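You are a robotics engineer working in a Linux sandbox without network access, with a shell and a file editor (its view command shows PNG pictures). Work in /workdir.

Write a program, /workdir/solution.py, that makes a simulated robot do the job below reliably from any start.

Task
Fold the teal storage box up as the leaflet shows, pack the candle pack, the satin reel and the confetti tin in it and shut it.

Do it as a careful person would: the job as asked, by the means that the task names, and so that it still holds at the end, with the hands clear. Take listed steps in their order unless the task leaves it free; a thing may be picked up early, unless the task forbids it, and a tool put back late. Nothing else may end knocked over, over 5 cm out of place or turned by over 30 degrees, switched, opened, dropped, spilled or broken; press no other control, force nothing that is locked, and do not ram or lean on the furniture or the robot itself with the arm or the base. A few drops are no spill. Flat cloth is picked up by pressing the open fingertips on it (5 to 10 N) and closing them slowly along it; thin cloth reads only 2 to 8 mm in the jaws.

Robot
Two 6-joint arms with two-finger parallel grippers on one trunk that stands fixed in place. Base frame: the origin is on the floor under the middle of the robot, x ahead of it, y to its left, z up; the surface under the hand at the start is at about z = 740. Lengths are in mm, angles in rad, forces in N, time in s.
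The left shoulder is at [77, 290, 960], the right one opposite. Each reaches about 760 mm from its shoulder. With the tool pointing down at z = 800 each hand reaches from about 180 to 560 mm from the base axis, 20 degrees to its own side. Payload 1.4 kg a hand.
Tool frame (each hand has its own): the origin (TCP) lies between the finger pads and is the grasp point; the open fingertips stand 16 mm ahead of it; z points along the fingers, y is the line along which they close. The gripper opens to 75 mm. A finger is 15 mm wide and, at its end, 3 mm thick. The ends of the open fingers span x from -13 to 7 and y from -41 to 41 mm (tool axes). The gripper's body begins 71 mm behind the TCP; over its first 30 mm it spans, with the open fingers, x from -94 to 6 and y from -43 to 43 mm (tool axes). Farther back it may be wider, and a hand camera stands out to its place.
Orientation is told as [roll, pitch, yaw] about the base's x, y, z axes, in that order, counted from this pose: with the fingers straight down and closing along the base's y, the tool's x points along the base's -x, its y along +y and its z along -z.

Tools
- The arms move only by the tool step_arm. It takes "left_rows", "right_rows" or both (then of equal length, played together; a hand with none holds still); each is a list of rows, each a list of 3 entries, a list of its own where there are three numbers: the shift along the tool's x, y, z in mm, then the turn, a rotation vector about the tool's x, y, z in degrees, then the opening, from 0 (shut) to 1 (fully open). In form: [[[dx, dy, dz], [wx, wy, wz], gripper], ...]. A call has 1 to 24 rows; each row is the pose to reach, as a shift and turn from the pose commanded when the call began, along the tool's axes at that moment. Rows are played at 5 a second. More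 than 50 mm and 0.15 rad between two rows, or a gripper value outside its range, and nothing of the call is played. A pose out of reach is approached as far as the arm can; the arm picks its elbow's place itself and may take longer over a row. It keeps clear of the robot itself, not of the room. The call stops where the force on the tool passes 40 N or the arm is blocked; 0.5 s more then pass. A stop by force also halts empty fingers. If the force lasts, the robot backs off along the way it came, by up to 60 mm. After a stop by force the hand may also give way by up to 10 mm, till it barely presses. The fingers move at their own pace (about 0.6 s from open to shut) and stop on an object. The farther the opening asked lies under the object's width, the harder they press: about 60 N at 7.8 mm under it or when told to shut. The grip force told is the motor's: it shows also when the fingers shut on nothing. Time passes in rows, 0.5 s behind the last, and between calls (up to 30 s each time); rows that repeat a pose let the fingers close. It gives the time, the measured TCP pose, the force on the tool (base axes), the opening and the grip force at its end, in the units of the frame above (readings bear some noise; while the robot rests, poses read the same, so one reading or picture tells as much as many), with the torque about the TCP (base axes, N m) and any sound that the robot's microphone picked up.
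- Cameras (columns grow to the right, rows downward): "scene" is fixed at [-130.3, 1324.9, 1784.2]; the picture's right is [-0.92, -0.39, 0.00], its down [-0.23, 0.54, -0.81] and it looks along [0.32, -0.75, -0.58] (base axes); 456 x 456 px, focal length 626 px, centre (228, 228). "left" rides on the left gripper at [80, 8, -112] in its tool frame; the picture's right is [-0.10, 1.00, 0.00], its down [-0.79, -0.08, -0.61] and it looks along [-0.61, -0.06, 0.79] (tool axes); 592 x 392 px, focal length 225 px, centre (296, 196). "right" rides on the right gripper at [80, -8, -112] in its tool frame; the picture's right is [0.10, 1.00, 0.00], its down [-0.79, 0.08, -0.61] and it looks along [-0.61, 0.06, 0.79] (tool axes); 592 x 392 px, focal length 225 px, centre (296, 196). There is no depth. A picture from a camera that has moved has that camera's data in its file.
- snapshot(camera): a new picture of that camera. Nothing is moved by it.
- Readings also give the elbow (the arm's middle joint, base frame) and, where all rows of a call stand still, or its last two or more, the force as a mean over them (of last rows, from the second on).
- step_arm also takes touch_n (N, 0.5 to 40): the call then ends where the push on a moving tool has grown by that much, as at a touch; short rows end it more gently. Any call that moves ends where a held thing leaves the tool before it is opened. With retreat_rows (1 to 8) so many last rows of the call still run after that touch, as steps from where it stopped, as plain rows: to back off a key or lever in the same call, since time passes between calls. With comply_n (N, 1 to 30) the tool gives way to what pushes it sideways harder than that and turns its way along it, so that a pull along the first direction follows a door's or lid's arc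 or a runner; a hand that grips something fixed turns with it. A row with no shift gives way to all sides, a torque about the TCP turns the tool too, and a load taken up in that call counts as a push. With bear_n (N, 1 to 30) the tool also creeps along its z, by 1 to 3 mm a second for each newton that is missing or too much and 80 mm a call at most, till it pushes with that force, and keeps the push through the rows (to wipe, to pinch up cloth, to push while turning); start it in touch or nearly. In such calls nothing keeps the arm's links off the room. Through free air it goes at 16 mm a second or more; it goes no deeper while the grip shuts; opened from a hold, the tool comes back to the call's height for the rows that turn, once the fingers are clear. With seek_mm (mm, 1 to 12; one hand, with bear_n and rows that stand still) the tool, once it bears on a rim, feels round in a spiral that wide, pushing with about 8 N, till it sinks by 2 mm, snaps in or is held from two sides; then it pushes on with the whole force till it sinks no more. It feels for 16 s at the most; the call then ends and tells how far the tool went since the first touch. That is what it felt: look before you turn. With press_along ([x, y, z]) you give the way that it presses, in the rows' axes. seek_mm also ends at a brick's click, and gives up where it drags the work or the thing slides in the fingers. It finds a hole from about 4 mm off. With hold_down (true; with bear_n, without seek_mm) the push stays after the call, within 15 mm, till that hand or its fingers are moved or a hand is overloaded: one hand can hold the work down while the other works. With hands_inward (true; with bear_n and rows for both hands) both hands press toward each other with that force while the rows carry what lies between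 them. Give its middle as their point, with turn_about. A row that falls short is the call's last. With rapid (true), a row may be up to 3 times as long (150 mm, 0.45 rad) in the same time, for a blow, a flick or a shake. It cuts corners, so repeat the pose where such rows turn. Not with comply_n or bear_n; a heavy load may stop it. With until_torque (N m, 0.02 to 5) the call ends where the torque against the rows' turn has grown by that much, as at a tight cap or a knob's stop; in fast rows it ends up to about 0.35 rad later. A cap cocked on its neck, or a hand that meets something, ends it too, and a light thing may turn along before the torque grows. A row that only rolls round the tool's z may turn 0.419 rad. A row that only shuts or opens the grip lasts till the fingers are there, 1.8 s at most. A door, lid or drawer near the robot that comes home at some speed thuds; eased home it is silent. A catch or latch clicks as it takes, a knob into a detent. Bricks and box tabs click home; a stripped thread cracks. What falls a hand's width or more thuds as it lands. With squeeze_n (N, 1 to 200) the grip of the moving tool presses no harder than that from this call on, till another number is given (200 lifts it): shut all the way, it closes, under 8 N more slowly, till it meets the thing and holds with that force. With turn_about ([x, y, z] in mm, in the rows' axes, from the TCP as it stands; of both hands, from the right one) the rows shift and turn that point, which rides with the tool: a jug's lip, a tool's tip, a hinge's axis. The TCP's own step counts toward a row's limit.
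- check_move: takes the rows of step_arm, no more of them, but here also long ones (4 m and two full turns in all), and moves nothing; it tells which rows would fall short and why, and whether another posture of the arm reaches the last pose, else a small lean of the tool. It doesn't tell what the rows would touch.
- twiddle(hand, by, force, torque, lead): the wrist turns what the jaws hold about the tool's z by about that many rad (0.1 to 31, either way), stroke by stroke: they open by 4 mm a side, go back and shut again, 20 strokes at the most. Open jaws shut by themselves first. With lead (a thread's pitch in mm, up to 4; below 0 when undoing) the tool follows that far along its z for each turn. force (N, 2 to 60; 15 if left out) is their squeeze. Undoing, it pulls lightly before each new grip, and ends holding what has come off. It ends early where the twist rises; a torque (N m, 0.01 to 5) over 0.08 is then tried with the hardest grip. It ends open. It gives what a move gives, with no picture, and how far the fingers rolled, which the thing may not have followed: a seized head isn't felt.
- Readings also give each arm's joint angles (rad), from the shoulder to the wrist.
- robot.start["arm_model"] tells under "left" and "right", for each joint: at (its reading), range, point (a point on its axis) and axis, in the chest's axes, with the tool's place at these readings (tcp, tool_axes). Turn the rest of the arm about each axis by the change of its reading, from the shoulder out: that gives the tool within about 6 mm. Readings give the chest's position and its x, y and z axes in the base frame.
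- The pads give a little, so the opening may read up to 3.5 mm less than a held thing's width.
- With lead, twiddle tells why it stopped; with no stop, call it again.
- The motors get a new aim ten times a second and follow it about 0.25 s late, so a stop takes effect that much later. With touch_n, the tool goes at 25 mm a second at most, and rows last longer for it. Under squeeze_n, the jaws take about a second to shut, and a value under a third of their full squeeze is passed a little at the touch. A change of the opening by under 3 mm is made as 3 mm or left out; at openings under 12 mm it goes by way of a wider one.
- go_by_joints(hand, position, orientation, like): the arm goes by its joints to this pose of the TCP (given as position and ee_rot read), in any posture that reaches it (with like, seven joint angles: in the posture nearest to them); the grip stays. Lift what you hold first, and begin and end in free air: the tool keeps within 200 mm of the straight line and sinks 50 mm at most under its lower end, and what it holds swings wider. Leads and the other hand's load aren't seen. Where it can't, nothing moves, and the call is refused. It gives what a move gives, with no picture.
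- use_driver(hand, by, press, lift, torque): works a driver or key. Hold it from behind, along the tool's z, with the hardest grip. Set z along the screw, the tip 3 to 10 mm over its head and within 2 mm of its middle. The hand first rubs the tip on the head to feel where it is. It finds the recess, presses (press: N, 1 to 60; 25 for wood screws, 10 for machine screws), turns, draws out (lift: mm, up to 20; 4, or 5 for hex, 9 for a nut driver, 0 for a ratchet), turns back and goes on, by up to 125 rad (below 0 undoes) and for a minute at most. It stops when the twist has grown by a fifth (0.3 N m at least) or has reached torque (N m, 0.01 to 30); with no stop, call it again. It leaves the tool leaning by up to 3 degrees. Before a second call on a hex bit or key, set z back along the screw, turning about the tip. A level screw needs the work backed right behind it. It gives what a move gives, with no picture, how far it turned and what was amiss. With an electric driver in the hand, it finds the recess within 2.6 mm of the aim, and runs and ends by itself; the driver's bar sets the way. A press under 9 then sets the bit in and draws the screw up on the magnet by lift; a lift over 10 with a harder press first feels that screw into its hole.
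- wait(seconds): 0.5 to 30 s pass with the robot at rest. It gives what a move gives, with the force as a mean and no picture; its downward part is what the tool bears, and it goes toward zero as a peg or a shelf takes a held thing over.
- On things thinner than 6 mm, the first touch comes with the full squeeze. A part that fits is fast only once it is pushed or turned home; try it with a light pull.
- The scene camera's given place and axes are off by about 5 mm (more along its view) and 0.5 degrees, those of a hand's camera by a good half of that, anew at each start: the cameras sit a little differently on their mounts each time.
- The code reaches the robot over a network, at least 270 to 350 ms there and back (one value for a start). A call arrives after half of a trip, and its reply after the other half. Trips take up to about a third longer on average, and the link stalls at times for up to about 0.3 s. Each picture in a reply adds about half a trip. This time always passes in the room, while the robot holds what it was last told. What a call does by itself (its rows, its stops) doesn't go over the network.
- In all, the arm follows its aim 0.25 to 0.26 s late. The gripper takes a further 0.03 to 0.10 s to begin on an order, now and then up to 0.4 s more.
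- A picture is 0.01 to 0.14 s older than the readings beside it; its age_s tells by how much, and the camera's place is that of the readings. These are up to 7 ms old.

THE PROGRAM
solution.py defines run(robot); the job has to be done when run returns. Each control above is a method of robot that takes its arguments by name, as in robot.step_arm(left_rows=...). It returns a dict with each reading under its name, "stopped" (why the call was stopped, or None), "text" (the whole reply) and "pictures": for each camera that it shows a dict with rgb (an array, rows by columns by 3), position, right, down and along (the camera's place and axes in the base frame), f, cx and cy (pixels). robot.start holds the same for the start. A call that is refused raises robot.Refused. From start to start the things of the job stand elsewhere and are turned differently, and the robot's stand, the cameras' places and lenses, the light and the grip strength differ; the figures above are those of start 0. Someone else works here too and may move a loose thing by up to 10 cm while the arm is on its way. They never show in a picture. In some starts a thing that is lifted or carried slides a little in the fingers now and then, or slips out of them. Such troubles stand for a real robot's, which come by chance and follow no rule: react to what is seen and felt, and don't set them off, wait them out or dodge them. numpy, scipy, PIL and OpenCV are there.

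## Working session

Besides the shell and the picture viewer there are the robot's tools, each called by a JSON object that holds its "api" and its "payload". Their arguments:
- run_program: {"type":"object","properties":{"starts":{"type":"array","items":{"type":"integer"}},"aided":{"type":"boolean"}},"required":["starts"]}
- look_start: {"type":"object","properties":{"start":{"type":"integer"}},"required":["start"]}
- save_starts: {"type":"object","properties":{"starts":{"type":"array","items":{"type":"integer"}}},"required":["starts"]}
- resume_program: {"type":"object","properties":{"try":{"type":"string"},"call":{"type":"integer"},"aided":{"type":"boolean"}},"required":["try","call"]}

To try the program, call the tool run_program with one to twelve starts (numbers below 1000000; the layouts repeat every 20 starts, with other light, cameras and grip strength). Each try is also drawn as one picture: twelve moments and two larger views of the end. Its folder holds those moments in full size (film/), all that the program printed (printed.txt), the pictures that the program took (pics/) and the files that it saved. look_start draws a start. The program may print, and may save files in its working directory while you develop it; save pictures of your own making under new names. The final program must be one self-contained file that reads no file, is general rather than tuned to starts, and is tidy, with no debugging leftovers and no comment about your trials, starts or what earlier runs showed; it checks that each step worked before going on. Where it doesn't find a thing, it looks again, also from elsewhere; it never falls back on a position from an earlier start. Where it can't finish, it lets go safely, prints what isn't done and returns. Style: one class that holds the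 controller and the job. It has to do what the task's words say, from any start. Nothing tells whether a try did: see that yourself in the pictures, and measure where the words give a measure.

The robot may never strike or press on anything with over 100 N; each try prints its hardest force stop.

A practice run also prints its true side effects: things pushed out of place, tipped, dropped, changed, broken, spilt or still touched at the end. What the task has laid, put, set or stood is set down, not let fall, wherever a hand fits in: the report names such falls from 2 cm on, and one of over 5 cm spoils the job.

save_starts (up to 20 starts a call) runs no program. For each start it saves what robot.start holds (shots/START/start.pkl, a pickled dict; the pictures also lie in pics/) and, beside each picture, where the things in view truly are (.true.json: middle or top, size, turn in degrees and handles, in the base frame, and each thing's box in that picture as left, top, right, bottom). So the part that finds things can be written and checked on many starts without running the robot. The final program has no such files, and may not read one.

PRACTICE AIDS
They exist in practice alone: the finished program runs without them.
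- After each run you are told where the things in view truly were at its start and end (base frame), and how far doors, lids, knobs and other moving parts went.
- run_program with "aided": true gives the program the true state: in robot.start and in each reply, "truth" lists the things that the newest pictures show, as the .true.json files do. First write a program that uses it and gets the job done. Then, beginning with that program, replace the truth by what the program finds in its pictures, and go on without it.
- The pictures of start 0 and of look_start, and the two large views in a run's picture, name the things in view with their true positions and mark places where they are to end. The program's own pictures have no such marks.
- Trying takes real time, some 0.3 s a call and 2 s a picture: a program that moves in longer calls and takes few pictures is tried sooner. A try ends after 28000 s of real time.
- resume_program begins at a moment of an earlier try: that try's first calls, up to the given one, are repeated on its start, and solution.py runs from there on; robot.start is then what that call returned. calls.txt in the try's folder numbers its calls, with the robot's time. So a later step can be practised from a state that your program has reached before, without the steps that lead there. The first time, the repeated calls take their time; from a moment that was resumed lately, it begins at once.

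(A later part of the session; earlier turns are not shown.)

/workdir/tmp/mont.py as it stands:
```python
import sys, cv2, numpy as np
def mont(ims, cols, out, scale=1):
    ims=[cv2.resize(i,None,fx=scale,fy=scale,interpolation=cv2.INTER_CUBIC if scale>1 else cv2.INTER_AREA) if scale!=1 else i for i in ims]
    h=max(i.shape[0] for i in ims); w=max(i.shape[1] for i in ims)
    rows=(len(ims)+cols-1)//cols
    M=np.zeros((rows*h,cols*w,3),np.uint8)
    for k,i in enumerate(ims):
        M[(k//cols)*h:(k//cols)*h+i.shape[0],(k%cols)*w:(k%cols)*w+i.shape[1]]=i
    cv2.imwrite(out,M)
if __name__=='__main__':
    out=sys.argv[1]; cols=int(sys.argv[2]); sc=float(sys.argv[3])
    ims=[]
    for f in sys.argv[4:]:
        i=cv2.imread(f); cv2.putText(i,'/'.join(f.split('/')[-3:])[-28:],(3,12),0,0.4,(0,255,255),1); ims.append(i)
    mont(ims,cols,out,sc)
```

View /workdir/tmp/a.png

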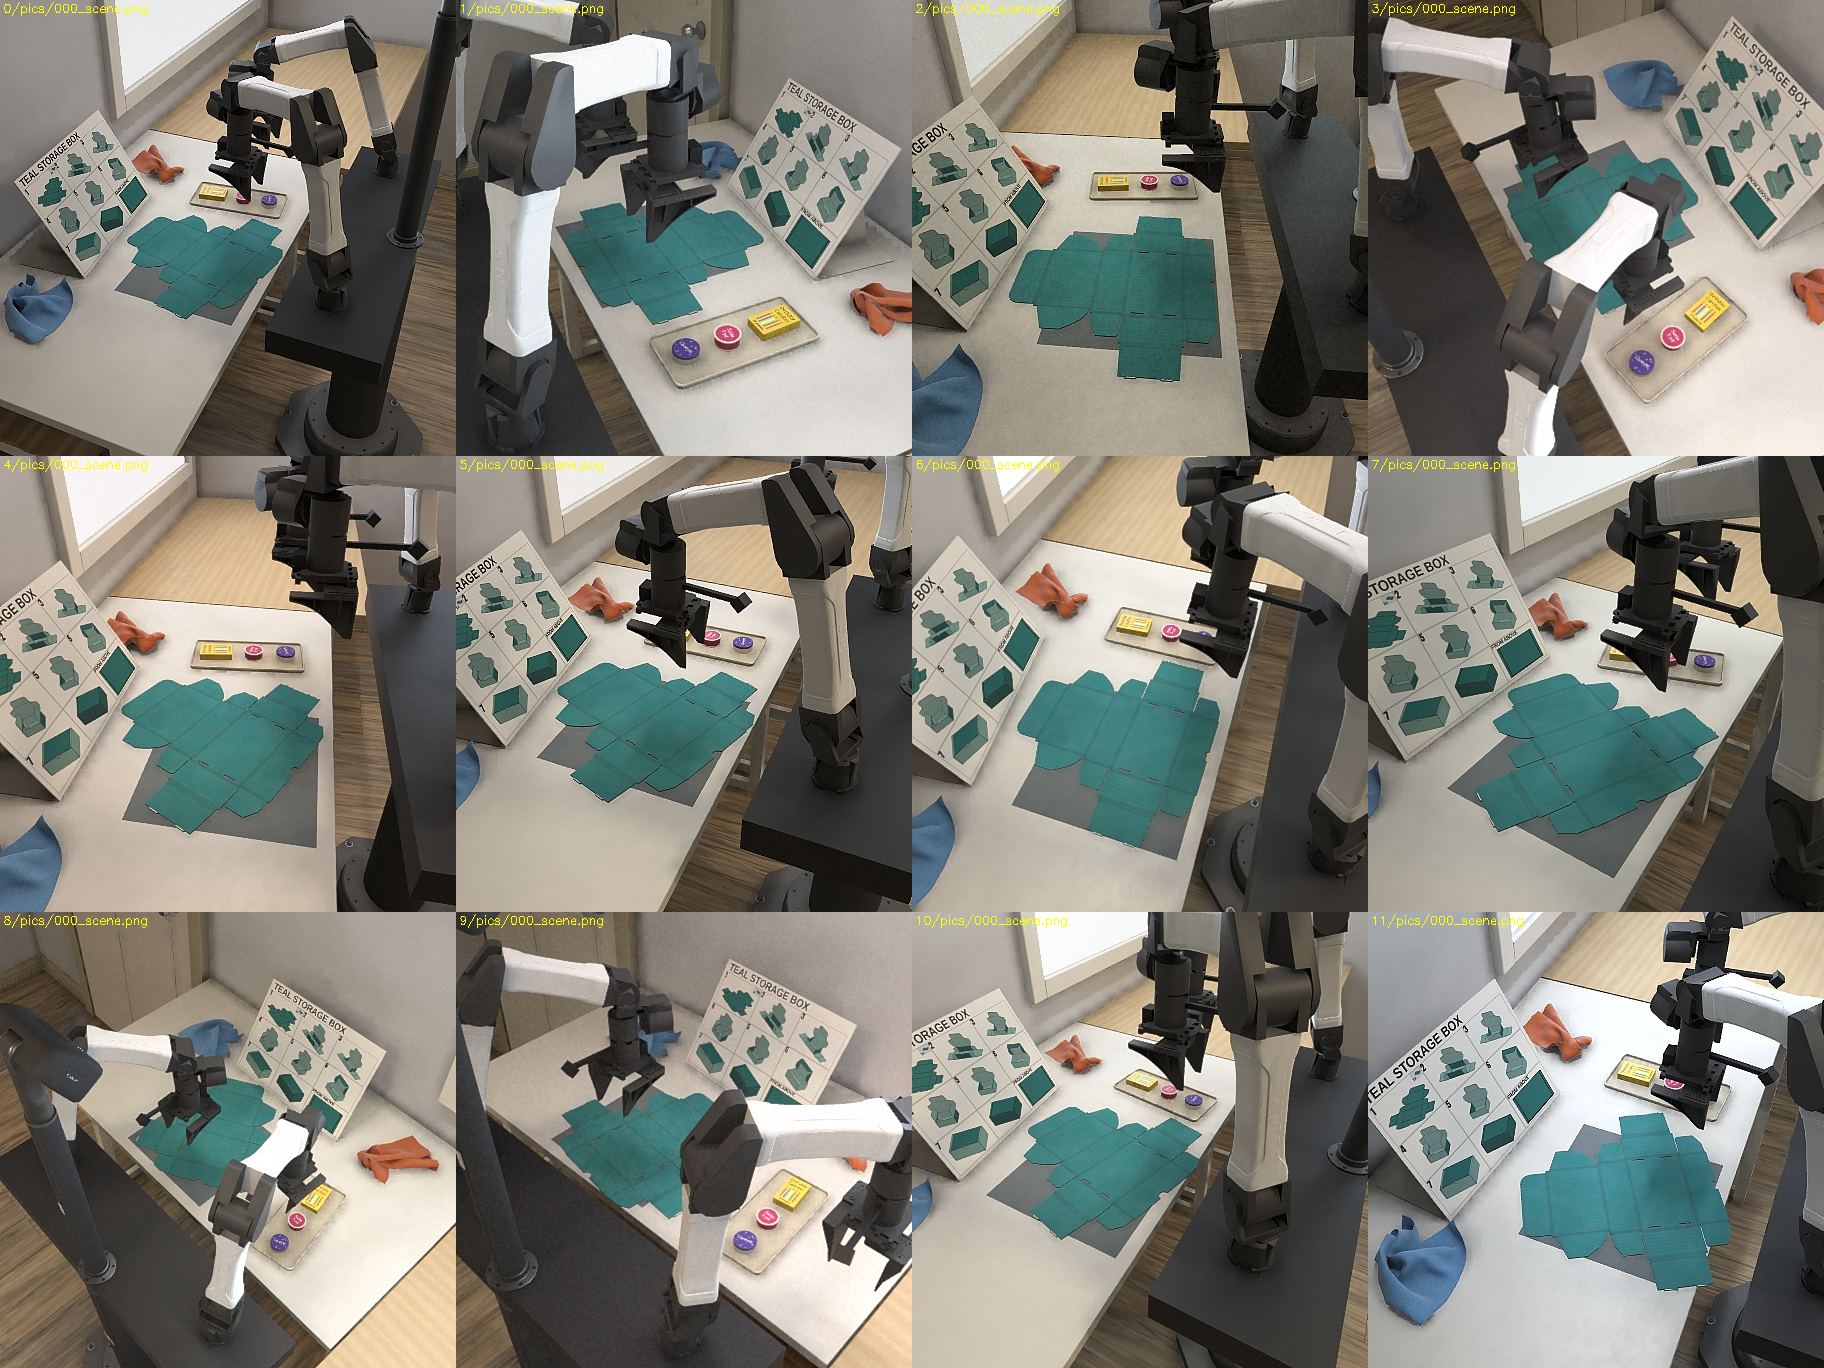

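View /workdir/tmp/b.png

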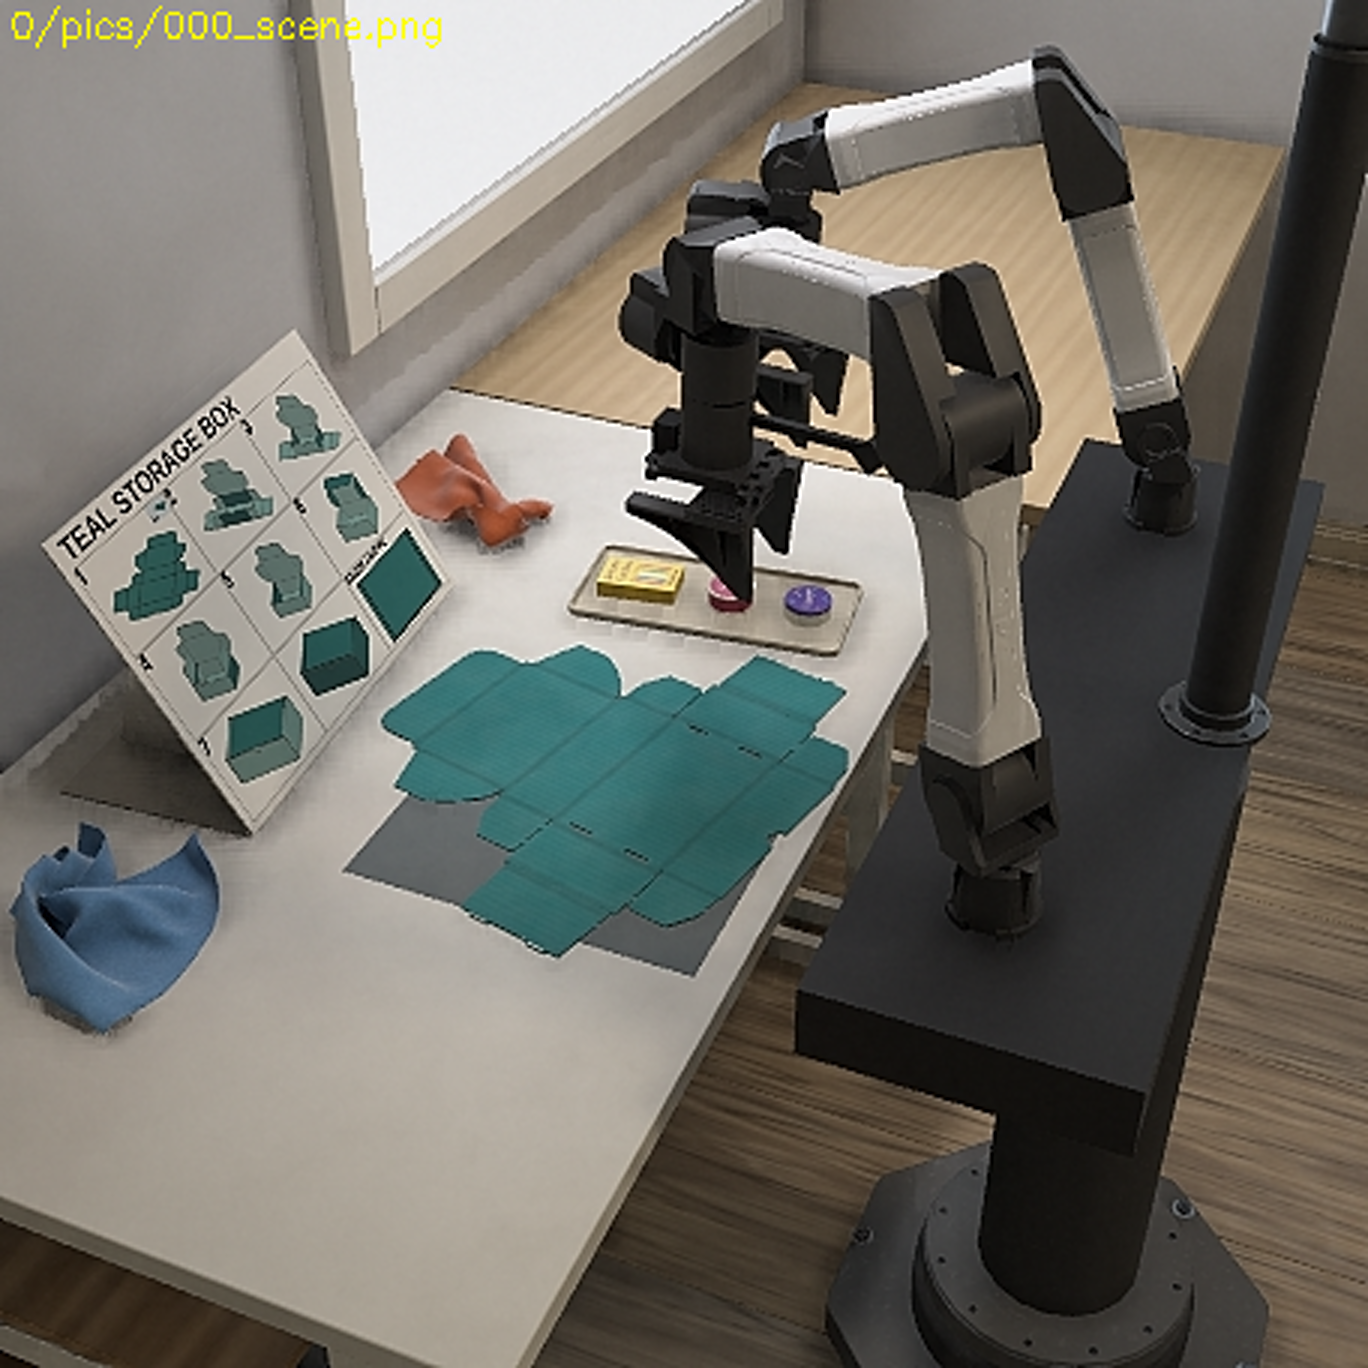

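```bash
cd /workdir; cat > solution.py <<'E'
import numpy as np, json, time
from scipy.spatial.transform import Rotation as Rot, Slerp
R0=np.diag([-1.,1,-1])
def rpy(r): return Rot.from_euler('xyz',r).as_matrix()@R0
class C:
    def __init__(s,robot):
        s.r=robot; s.last=robot.start
        s.cmd={h:(np.array(s.last[h+'_position']),rpy(s.last[h+'_ee_rot'])) for h in('left','right')}
    def go(s,h,p,R,g=1.0,v=40,**k):
        p0,Ra=s.cmd[h]; p=np.array(p,float)
        w=Rot.from_matrix(Ra.T@R).as_rotvec(); d=Ra.T@(p-p0)
        n=int(max(np.linalg.norm(d)/v,np.linalg.norm(w)/0.14))+1
        rows=[[list(d*(i+1)/n),list(np.degrees(w)*(i+1)/n),g] for i in range(n)]
        t=time.time()
        s.last=s.r.step_arm(**{h+'_rows':rows},**k); s.cmd[h]=(p,R)
        print(h,p,s.last['stopped'],s.last[h+'_position'],s.last[h+'_ee_rot'],s.last[h+'_contact_force'],s.last['time_s'],list(s.last['pictures']),time.time()-t)
def run(robot):
    c=C(robot)
    print([a for a in dir(robot) if not a.startswith('_')])
    c.go('left',[400,140,1000],rpy([0,0.35,0]))
    print(c.last['text'])
    r=robot.snapshot(camera='left'); print(r['text']); print(json.dumps(r.get('truth')))
    c.go('left',[550,140,950],rpy([0,0.1,0]))
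    r=robot.snapshot(camera='left'); print(json.dumps(r.get('truth')))
    c.go('left',[680,140,1020],rpy([0,-0.7,0]))
    r=robot.snapshot(camera='left')
    c.go('left',[710,140,950],rpy([0,-0.7,0]))
    r=robot.snapshot(camera='left')
    r=robot.snapshot(camera='scene')
    c.go('left',[400,140,950],rpy([0,0,0]),g=0)
    r=robot.snapshot(camera='left')
    c.go('right',[400,-60,900],rpy([0,-0.7,1.57]),g=1)
    r=robot.snapshot(camera='right')
    r=robot.snapshot(camera='scene')
E
```

```text
(no output)
```

{"api": "run_program", "payload": {"starts": [1], "aided": true}}

```text
start 1: the program ran to its end; ended at 15 s after 14 calls; force stops 0; side effects: none; picture: runs/003_start1/film.png
truly, at the start (base frame, mm): teal storage box middle [397.0, 155.0, 741.0], turned -90.0 degrees; candle pack middle [538.0, -166.0, 753.0], turned -87.0 degrees; teal storage box inside top [401.0, 155.0, 743.0], turned -90.0 degrees; satin reel middle [443.0, -166.0, 754.0], turned -100.0 degrees; confetti tin middle [363.0, -166.0, 754.0], turned -80.0 degrees; teal storage box front wall middle [311.0, 156.0, 741.0], turned to 0.0 degrees (shut 90.0, open 0.0); teal storage box left front ear middle [312.0, 271.0, 741.0], turned to -0.0 degrees (shut 90.0, open 0.0); teal storage box right front ear middle [311.0, 41.0, 741.0], turned to -0.0 degrees (shut 90.0, open 0.0); teal storage box left outer wall middle [398.0, 279.0, 741.0], turned to -0.0 degrees (shut 90.0, open 0.0); teal storage box right outer wall middle [397.0, 31.0, 741.0], turned to -0.0 degrees (shut 90.0, open 0.0); teal storage box left wall top middle [398.0, 313.0, 741.0], turned to 0.0 degrees (shut 90.0, open 0.0); teal storage box back wall middle [484.0, 155.0, 741.0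], turned to -0.0 degrees (shut 90.0, open 0.0); teal storage box right inner wall middle [396.0, -36.0, 741.0], turned to 0.0 degrees (shut 90.0, open 0.0); teal storage box right wall top middle [397.0, -2.0, 741.0], turned to 0.0 degrees (shut 90.0, open 0.0); parts tray middle [458.0, -166.0, 745.0], turned -90.0 degrees; teal storage box left inner wall middle [398.0, 347.0, 741.0], turned to 0.0 degrees (shut 90.0, open 0.0)
truly, at the end (base frame, mm): teal storage box middle [397.0, 155.0, 741.0], turned -90.0 degrees; candle pack middle [538.0, -166.0, 753.0], turned -87.0 degrees; teal storage box inside top [401.0, 155.0, 743.0], turned -90.0 degrees; satin reel middle [443.0, -166.0, 754.0], turned -100.0 degrees; confetti tin middle [363.0, -166.0, 754.0], turned -80.0 degrees; teal storage box right inner wall middle [396.0, -36.0, 741.0], turned to 0.0 degrees (shut 90.0, open 0.0); teal storage box right wall top middle [397.0, -2.0, 741.0], turned to 0.0 degrees (shut 90.0, open 0.0); teal storage box right outer wall middle [397.0, 31.0, 741.0], turned to -0.0 degrees (shut 90.0, open 0.0); parts tray middle [458.0, -166.0, 745.0], turned -90.0 degrees; teal storage box front wall middle [311.0, 156.0, 741.0], turned to 0.0 degrees (shut 90.0, open 0.0); teal storage box right front ear middle [311.0, 41.0, 741.0], turned to -0.0 degrees (shut 90.0, open 0.0); teal storage box right back ear middle [482.0, 40.0, 741.0], turned to 0.0 degrees (shut 90.0, open 0.0); teal storage box left front ear middle [312.0, 271.0, 741.0], turned to -0.0 degrees (shut 90.0, open 0.0); teal storage box left outer wall middle [398.0, 279.0, 741.0], turned to -0.0 degrees (shut 90.0, open 0.0); teal storage box right lid wing middle [570.0, 50.0, 741.0], turned to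 0.0 degrees (shut 90.0, open 0.0); teal storage box left wall top middle [398.0, 313.0, 741.0], turned to 0.0 degrees (shut 90.0, open 0.0)
truly, parts that move: teal storage box front wall turns from 90 (shut) to 0 (open) degrees: 0 at the start, 0 to 0 on the way, 0 at the end; teal storage box left front ear turns from 90 (shut) to 0 (open) degrees: -0 at the start, -0 to -0 on the way, -0 at the end; teal storage box right front ear turns from 90 (shut) to 0 (open) degrees: -0 at the start, -0 to -0 on the way, -0 at the end; teal storage box left outer wall turns from 90 (shut) to 0 (open) degrees: -0 at the start, -0 to -0 on the way, -0 at the end; teal storage box right outer wall turns from 90 (shut) to 0 (open) degrees: -0 at the start, -0 to -0 on the way, -0 at the end; teal storage box left wall top turns from 90 (shut) to 0 (open) degrees: 0 at the start, 0 to 0 on the way, 0 at the end; teal storage box back wall turns from 90 (shut) to 0 (open) degrees: -0 at the start, -0 to -0 on the way, -0 at the end; teal storage box right inner wall turns from 90 (shut) to 0 (open) degrees: 0 at the start, 0 to 0 on the way, 0 at the end
"teal storage box right back ear", "centre": [482.0, 40.0, 741.0], "handles": [[478.0, 21.0, 741.0]], "moves": "turns", "axis": [-1.0, 0.0, 0.0], "pivot": [485.0, 65.0, 741.0], "now": 0.0, "shut_open": [90.0, 0.0]}, {"name": "teal storage box lid", "centre": [570.0, 155.0, 741.0], "moves": "turns", "axis": [0.0, -1.0, 0.0], "pivot": [515.0, 155.0, 741.0], "now": -0.0, "shut_open": [90.0, 0.0]}, {"name": "teal storage box left back ear", "centre": [484.0, 270.0, 741.0], "handles": [[480.0, 289.0, 741.0]], "moves": "turns", "axis": [1.0, 0.0, 0.0], "pivot": [485.0, 245.0, 741.0], "now": 0.0, "shut_open": [90.0, 0.0]}, {"name": "teal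 storage box right outer wall", "centre": [397.0, 31.0, 741.0], "moves": "turns", "axis": [-1.0, 0.0, 0.0], "pivot": [397.0, 62.0, 741.0], "now": -0.0, "shut_open": [90.0, 0.0]}, {"name": "teal storage box left outer wall", "centre": [398.0, 279.0, 741.0], "moves": "turns", "axis": [1.0, 0.0, 0.0], "pivot": [398.0, 249.0, 741.0], "now": -0.0, "shut_open": [90.0, 0.0]}, {"name": "teal storage box front wall", "centre": [311.0, 156.0, 741.0], "moves": "turns", "axis": [0.0, 1.0, 0.0], "pivot": [341.0, 156.0, 741.0], "now": 0.0, "shut_open": [90.0, 0.0]}, {"name": "teal storage box right lid wing", "centre": [570.0, 50.0, 741.0], "handles": [[581.0, 28.0, 741.0]], "moves": "turns", "axis": [-1.0, 0.0, 0.0], "pivot": [568.0, 73.0, 741.0], "now": 0.0, "shut_open": [90.0, 0.0]}, {"name": "teal storage box right wall top", "centre": [397.0, -2.0, 741.0], "moves": "turns", "axis": [-1.0, 0.0, 0.0], "pivot": [397.0, 1.0, 741.0], "now": 0.0, "shut_open": [90.0, 0.0]}, {"name": "teal storage box left lid wing", "centre": [571.0, 259.0, 741.0], "handles": [[582.0, 280.0, 741.0]], "moves": "turns", "axis": [1.0, 0.0, 0.0], "pivot": [568.0, 237.0, 741.0], "now": 0.0, "shut_open": [90.0, 0.0]}, {"name": "teal storage box left wall top", "centre": [398.0, 313.0, 741.0], "moves": "turns", "axis": [1.0, 0.0, 0.0], "pivot": [398.0, 310.0, 741.0], "now": 0.0, "shut_open": [90.0, 0.0]}]
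left [ 680.  140. 1020.] None [565.2, 149.2, 1055.3] [-0.009, -0.826, 0.007] [9.2, -3.4, 2.5] 5.6 [] 1.3611130714416504
left [710. 140. 950.] None [601.7, 148.3, 1006.6] [-0.009, -0.862, 0.011] [-0.3, -0.3, 2.0] 7.3 [] 0.8514394760131836
left [400. 140. 950.] None [302.1, 152.1, 949.2] [0.005, -0.152, -0.003] [3.9, -2.2, 0.7] 10.7 [] 1.7335023880004883
right [400. -60. 900.] None [396.6, -60.4, 902.0] [0.007, -0.686, 1.557] [-3.0, -1.0, -0.2] 14.4 [] 1.905616283416748
```

```bash
cd /workdir; ls -R runs/003_start1; cut -c1-600 runs/003_start1/printed.txt; cat runs/003_start1/calls.txt | cut -c1-300; grep '^\[{' runs/003_start1/printed.txt | python3 -c "
import sys,json
T={}
for l in sys.stdin:
    for t in json.loads(l): T[t['name']]=t
for t in T.values(): print(t)"
```

```text
runs/003_start1:
calls.txt
film
film.png
pics
printed.txt
solution.py

runs/003_start1/film:
00_0s.png
01_0s.png
02_6s.png
03_6s.png
04_8s.png
05_8s.png
06_14s.png
07_14s.png
08_15s.png
09_15s.png
10_15s.png
11_15s.png

runs/003_start1/pics:
000_left.json
000_left.png
000_right.json
000_right.png
000_scene.json
000_scene.png
002_left.json
002_left.png
004_left.json
004_left.png
007_left.json
007_left.png
009_left.json
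009_left.png
010_scene.json
010_scene.png
012_left.json
012_left.png
015_right.json
015_right.png
016_scene.json
016_scene.png
['Refused', 'start']
left [ 400.  140. 1000.] None [338.2, 149.1, 985.9] [0.003, 0.117, -0.002] [-4.7, 0.1, -1.6] 1.1 [] 0.7787964344024658
time_s: 1.1
left_position: [338.2, 149.1, 985.9]
left_ee_rot: [0.003, 0.117, -0.002]
left_contact_force: [-4.7, 0.1, -1.6]
left_torque: [0.03, -0.02, 0.05]
left_finger_gap: 74.9
left_gripper_force: 0.2
left_joint angles: [0.417, 0.428, 0.0, 1.306, 1.515, 1.525, 0.414]
left_elbow: [178.2, 247.0, 1200.0]
left hand out of reach, approached as far as the arm can: row 2 (row 2: joint 4 at its end (1 is at the shoulder); short by 29.0 mm and 0.105 rad)
right_position: [305.8, -133.3, 1012.8]
right_ee_rot: [0.017, -0.006, 0.005]
right_contact_force: [-0.5, 1.1, -0.6]
right_torque: [-0.02, 0.01, 0.0]
right_finger_gap: 74.9
right_gripper_force: 0.1
right_joint angles: [0.517, 0.236, 0.0, 1.429, 1.464, 1.559, 0.511]
right_elbow: [130.9, -260.0, 1217.0]
left joints allow a turn about the tool's z of: [2.618, -1.571]
chest position: [0.1, 0.2, 960.0]
chest axes: [[1.0, 0.0, 0.0], [0.0, 1.0, 0.0], [0.0, 0.0, 1.0]]
taken
[{"name": "teal storage box", "centre": [397.0, 155.0, 741.0], "size": [186.0, 113.0, 3.0], "yaw": -90.0, "tilt": 0, "foot_top_z": [740.0, 743.0]}, {"name": "candle pack", "centre": [538.0, -166.0, 753.0], "size": [50.0, 80.0, 18.0], "yaw": -87.0, "tilt": 0, "foot_top_z": [744.0, 762.0]}, {"name": "teal storage box inside", "top": [401.0, 155.0, 743.0], "size": [142.0, 86.0], "yaw": -90.0}, {"name": "satin reel", "centre": [443.0, -166.0, 754.0], "size": [48.0, 48.0, 20.0], "yaw": -100.0, "tilt": 0, "foot_top_z": [744.0, 764.0]}, {"name": "confetti tin", "centre": [363.0, -166.0, 754.0], "size
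left [550. 140. 950.] None [453.9, 144.6, 974.4] [-0.028, -0.089, 0.007] [-8.0, 1.8, -4.2] 3.0 [] 1.0852997303009033
[{"name": "teal storage box", "centre": [397.0, 155.0, 741.0], "size": [186.0, 113.0, 3.0], "yaw": -90.0, "tilt": 0, "foot_top_z": [740.0, 743.0]}, {"name": "candle pack", "centre": [538.0, -166.0, 753.0], "size": [50.0, 80.0, 18.0], "yaw": -87.0, "tilt": 0, "foot_top_z": [744.0, 762.0]}, {"name": "teal storage box inside", "top": [401.0, 155.0, 743.0], "size": [142.0, 86.0], "yaw": -90.0}, {"name": "satin reel", "centre": [443.0, -166.0, 754.0], "size": [48.0, 48.0, 20.0], "yaw": -100.0, "tilt": 0, "foot_top_z": [744.0, 764.0]}, {"name": "confetti tin", "centre": [363.0, -166.0, 754.0], "size
left [ 680.  140. 1020.] None [565.2, 149.2, 1055.3] [-0.009, -0.826, 0.007] [9.2, -3.4, 2.5] 5.6 [] 1.3611130714416504
left [710. 140. 950.] None [601.7, 148.3, 1006.6] [-0.009, -0.862, 0.011] [-0.3, -0.3, 2.0] 7.3 [] 0.8514394760131836
left [400. 140. 950.] None [302.1, 152.1, 949.2] [0.005, -0.152, -0.003] [3.9, -2.2, 0.7] 10.7 [] 1.7335023880004883
right [400. -60. 900.] None [396.6, -60.4, 902.0] [0.007, -0.686, 1.557] [-3.0, -1.0, -0.2] 14.4 [] 1.905616283416748
1 1.1 s step_arm
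2 1.4 s snapshot
3 3.0 s step_arm
4 3.3 s snapshot
5 5.6 s step_arm
6 5.9 s snapshot
7 7.3 s step_arm
8 7.6 s snapshot
9 8.1 s snapshot
10 10.7 s step_arm
11 11.0 s snapshot
12 14.4 s step_arm
13 14.7 s snapshot
14 15.2 s snapshot
{'name': 'teal storage box', 'centre': [397.0, 155.0, 741.0], 'size': [186.0, 113.0, 3.0], 'yaw': -90.0, 'tilt': 0, 'foot_top_z': [740.0, 743.0]}
{'name': 'candle pack', 'centre': [538.0, -166.0, 753.0], 'size': [50.0, 80.0, 18.0], 'yaw': -87.0, 'tilt': 0, 'foot_top_z': [744.0, 762.0]}
{'name': 'teal storage box inside', 'top': [401.0, 155.0, 743.0], 'size': [142.0, 86.0], 'yaw': -90.0}
{'name': 'satin reel', 'centre': [443.0, -166.0, 754.0], 'size': [48.0, 48.0, 20.0], 'yaw': -100.0, 'tilt': 0, 'foot_top_z': [744.0, 764.0]}
{'name': 'confetti tin', 'centre': [363.0, -166.0, 754.0], 'size': [48.0, 48.0, 20.0], 'yaw': -80.0, 'tilt': 0, 'foot_top_z': [744.0, 764.0]}
{'name': 'teal storage box front wall', 'centre': [311.0, 156.0, 741.0], 'moves': 'turns', 'axis': [0.0, 1.0, 0.0], 'pivot': [341.0, 156.0, 741.0], 'now': 0.0, 'shut_open': [90.0, 0.0]}
{'name': 'teal storage box right front ear', 'centre': [311.0, 41.0, 741.0], 'handles': [[315.0, 21.0, 741.0]], 'moves': 'turns', 'axis': [-1.0, 0.0, 0.0], 'pivot': [309.0, 66.0, 741.0], 'now': -0.0, 'shut_open': [90.0, 0.0]}
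{'name': 'teal storage box left front ear', 'centre': [312.0, 271.0, 741.0], 'handles': [[316.0, 290.0, 741.0]], 'moves': 'turns', 'axis': [1.0, 0.0, 0.0], 'pivot': [310.0, 246.0, 741.0], 'now': -0.0, 'shut_open': [90.0, 0.0]}
{'name': 'teal storage box right outer wall', 'centre': [397.0, 31.0, 741.0], 'moves': 'turns', 'axis': [-1.0, 0.0, 0.0], 'pivot': [397.0, 62.0, 741.0], 'now': -0.0, 'shut_open': [90.0, 0.0]}
{'name': 'teal storage box left outer wall', 'centre': [398.0, 279.0, 741.0], 'moves': 'turns', 'axis': [1.0, 0.0, 0.0], 'pivot': [398.0, 249.0, 741.0], 'now': -0.0, 'shut_open': [90.0, 0.0]}
{'name': 'teal storage box back wall', 'centre': [484.0, 155.0, 741.0], 'moves': 'turns', 'axis': [0.0, -1.0, 0.0], 'pivot': [454.0, 155.0, 741.0], 'now': -0.0, 'shut_open': [90.0, 0.0]}
{'name': 'teal storage box right wall top', 'centre': [397.0, -2.0, 741.0], 'moves': 'turns', 'axis': [-1.0, 0.0, 0.0], 'pivot': [397.0, 1.0, 741.0], 'now': 0.0, 'shut_open': [90.0, 0.0]}
{'name': 'teal storage box left wall top', 'centre': [398.0, 313.0, 741.0], 'moves': 'turns', 'axis': [1.0, 0.0, 0.0], 'pivot': [398.0, 310.0, 741.0], 'now': 0.0, 'shut_open': [90.0, 0.0]}
{'name': 'teal storage box right inner wall', 'centre': [396.0, -36.0, 741.0], 'handles': [[396.0, -58.0, 741.0]], 'moves': 'turns', 'axis': [-1.0, 0.0, 0.0], 'pivot': [397.0, -6.0, 741.0], 'now': 0.0, 'shut_open': [90.0, 0.0]}
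{'name': 'teal storage box right back ear', 'centre': [482.0, 40.0, 741.0], 'handles': [[478.0, 21.0, 741.0]], 'moves': 'turns', 'axis': [-1.0, 0.0, 0.0], 'pivot': [485.0, 65.0, 741.0], 'now': 0.0, 'shut_open': [90.0, 0.0]}
{'name': 'teal storage box left back ear', 'centre': [484.0, 270.0, 741.0], 'handles': [[480.0, 289.0, 741.0]], 'moves': 'turns', 'axis': [1.0, 0.0, 0.0], 'pivot': [485.0, 245.0, 741.0], 'now': 0.0, 'shut_open': [90.0, 0.0]}
{'name': 'teal storage box lid', 'centre': [570.0, 155.0, 741.0], 'moves': 'turns', 'axis': [0.0, -1.0, 0.0], 'pivot': [515.0, 155.0, 741.0], 'now': -0.0, 'shut_open': [90.0, 0.0]}
{'name': 'teal storage box right lid wing', 'centre': [570.0, 50.0, 741.0], 'handles': [[581.0, 28.0, 741.0]], 'moves': 'turns', 'axis': [-1.0, 0.0, 0.0], 'pivot': [568.0, 73.0, 741.0], 'now': 0.0, 'shut_open': [90.0, 0.0]}
{'name': 'teal storage box left lid wing', 'centre': [571.0, 259.0, 741.0], 'handles': [[582.0, 280.0, 741.0]], 'moves': 'turns', 'axis': [1.0, 0.0, 0.0], 'pivot': [568.0, 237.0, 741.0], 'now': 0.0, 'shut_open': [90.0, 0.0]}
```

View /workdir/runs/003_start1/film.png

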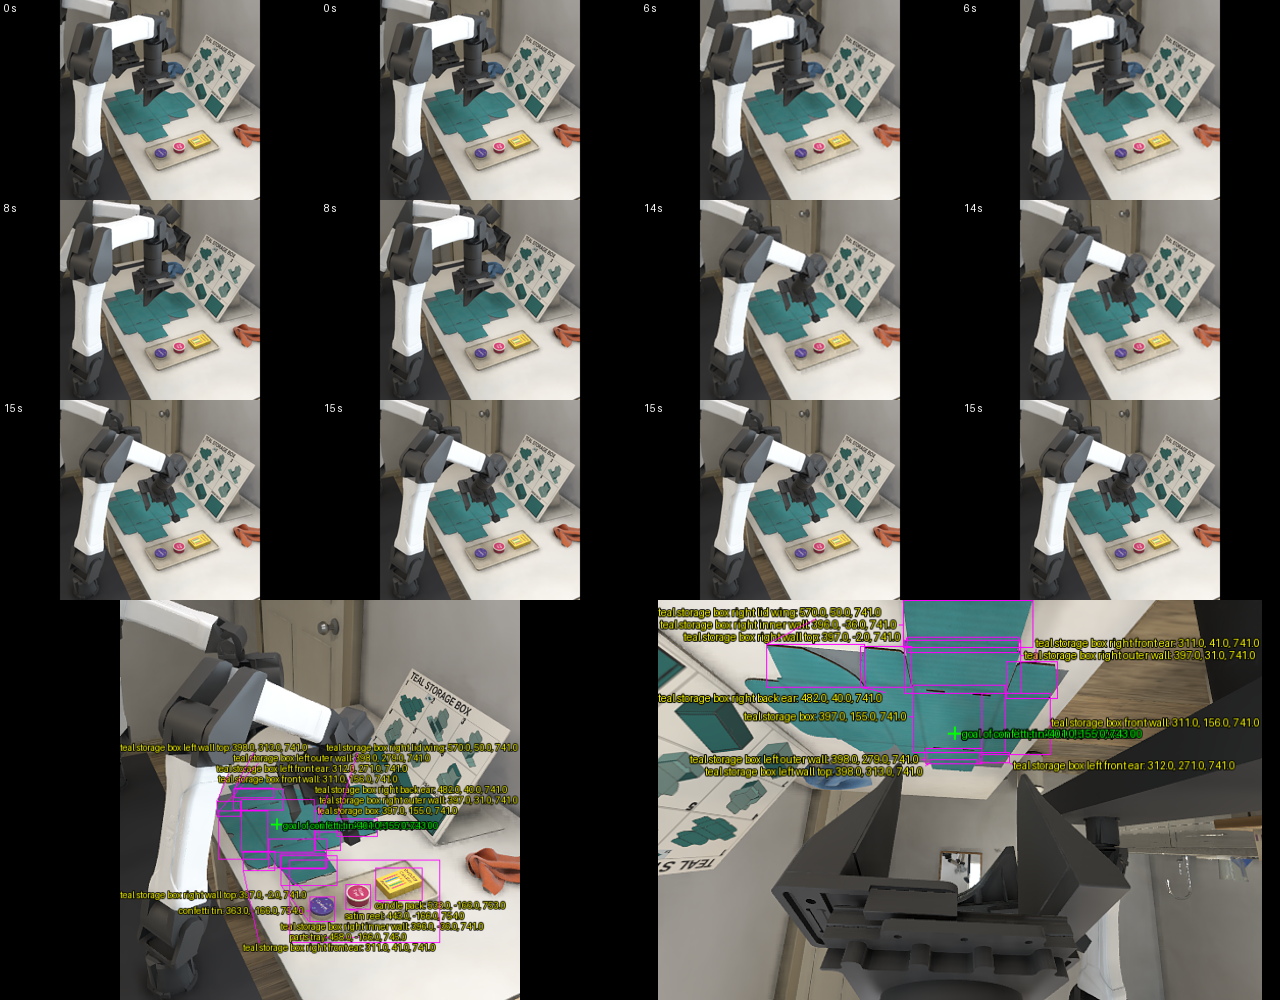

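```bash
cd /workdir; python3 - <<'E'
import cv2,sys
sys.path.insert(0,'tmp')
from mont import mont
P='runs/003_start1/pics/'
mont([cv2.rotate(cv2.imread(P+f),cv2.ROTATE_180) for f in ['002_left.png','004_left.png','007_left.png','009_left.png','012_left.png','015_right.png']],2,'tmp/a.png',1.5)
E
```

```text
(no output)
```

View /workdir/tmp/a.png

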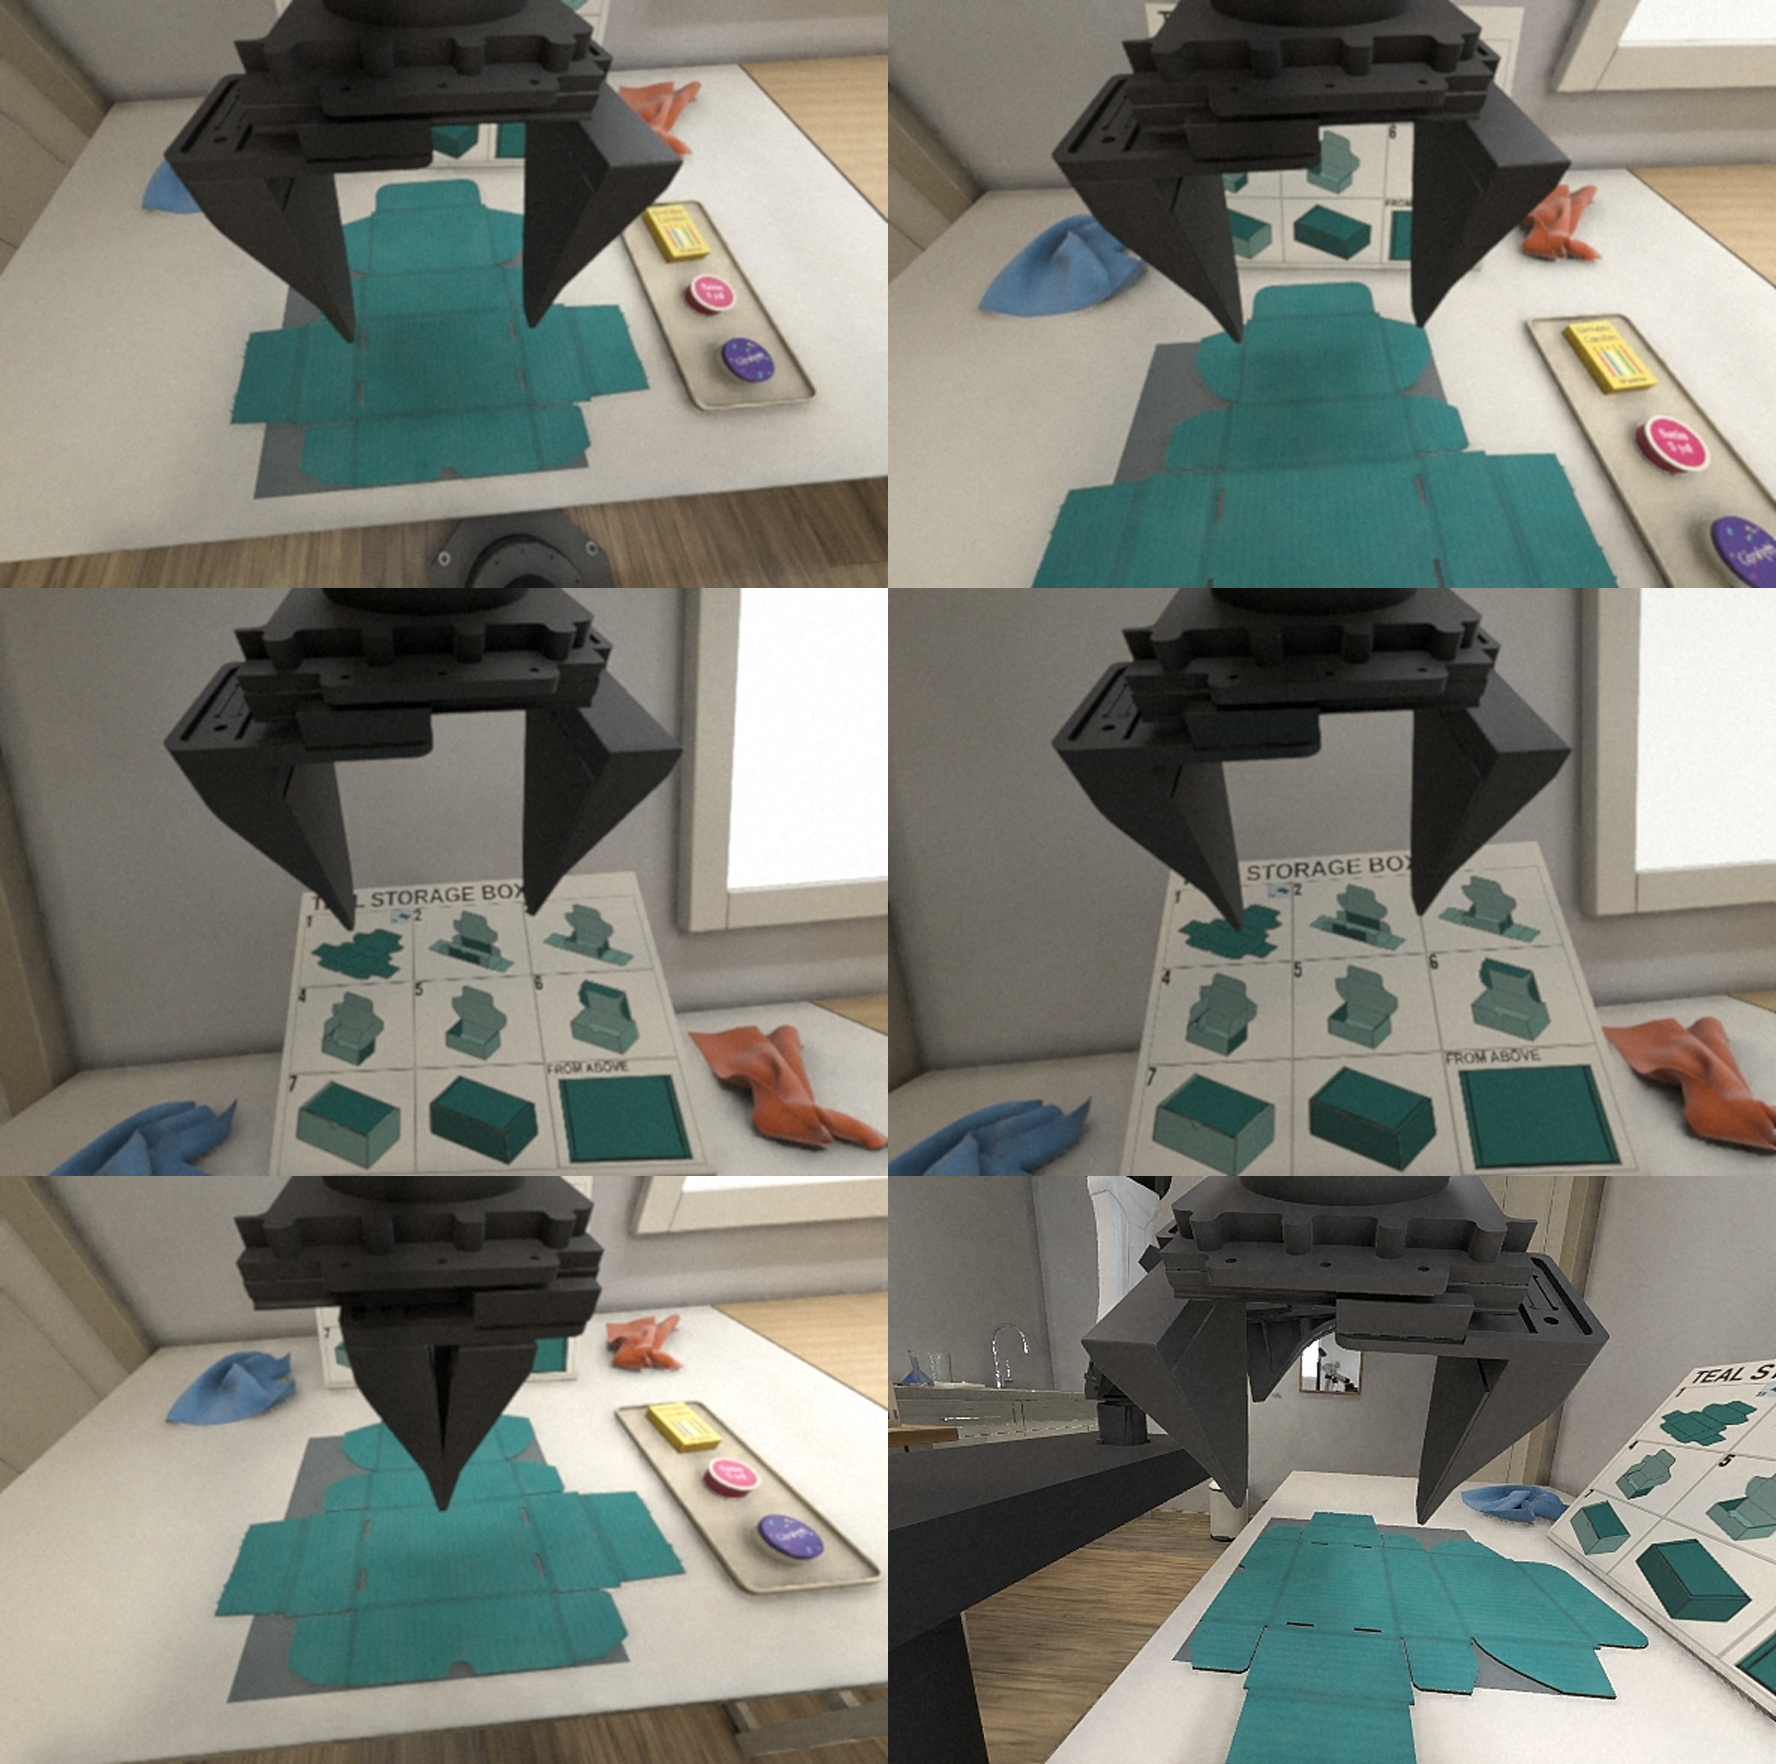

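```bash
cd /workdir; python3 - <<'E'
import cv2,sys,numpy as np,json,pickle
P='runs/003_start1/pics/'
im=cv2.rotate(cv2.imread(P+'009_left.png'),cv2.ROTATE_180)
cv2.imwrite('tmp/a.png',cv2.resize(im[165:392,150:510],None,fx=4.5,fy=4.5,interpolation=cv2.INTER_CUBIC))
# rectified scene views in the box frame, aligned and averaged
acc=[];S=2.5
u=np.arange(-260,260,1/S); v=np.arange(320,-150,-1/S)
U,V=np.meshgrid(u,v)
ref=None
for s in [2,4,5,6,7,10,11,0]:
    st=pickle.load(open(f'shots/{s}/start.pkl','rb')); p=st['pictures']['scene']
    t=json.load(open(f'shots/{s}/pics/000_scene.true.json'))['things'][0]
    a=np.radians(t['yaw']); c=t['centre']
    X=np.stack([c[0]+U*np.cos(a)-V*np.sin(a),c[1]+U*np.sin(a)+V*np.cos(a),U*0+743],-1)-p['position']
    z=X@p['along']; x=X@p['right']/z*p['f']+p['cx']; y=X@p['down']/z*p['f']+p['cy']
    r=cv2.remap(p['rgb'],x.astype('f4'),y.astype('f4'),cv2.INTER_CUBIC).astype('f4')
    g=np.clip((r[...,1]-r[...,0])/(r[...,1]+r[...,0]+5),0,0.25)*4
    if ref is None: ref=g
    else:
        W=np.eye(3,dtype='f4')
        for bl in (31,7):
            _,W=cv2.findTransformECC(ref,g,W,cv2.MOTION_HOMOGRAPHY,(3,50,1e-5),None,bl)
        r=cv2.warpPerspective(r,W,r.shape[1::-1],flags=cv2.INTER_LINEAR|cv2.WARP_INVERSE_MAP)
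    acc.append(r)
m=np.clip(np.mean(acc,0)*1.3,0,255).astype('u1')[...,::-1].copy()
for k in range(-250,251,50): cv2.putText(m,str(k),(int((k+260)*S),12),0,0.4,(0,0,255)); cv2.line(m,(int((k+260)*S),0),(int((k+260)*S),25),(0,0,255))
for k in range(-100,301,50): cv2.putText(m,str(k),(0,int((320-k)*S)),0,0.4,(0,0,255)); cv2.line(m,(0,int((320-k)*S)),(25,int((320-k)*S)),(0,0,255))
cv2.imwrite('tmp/b.png',m)
E
```

```text
(no output)
```

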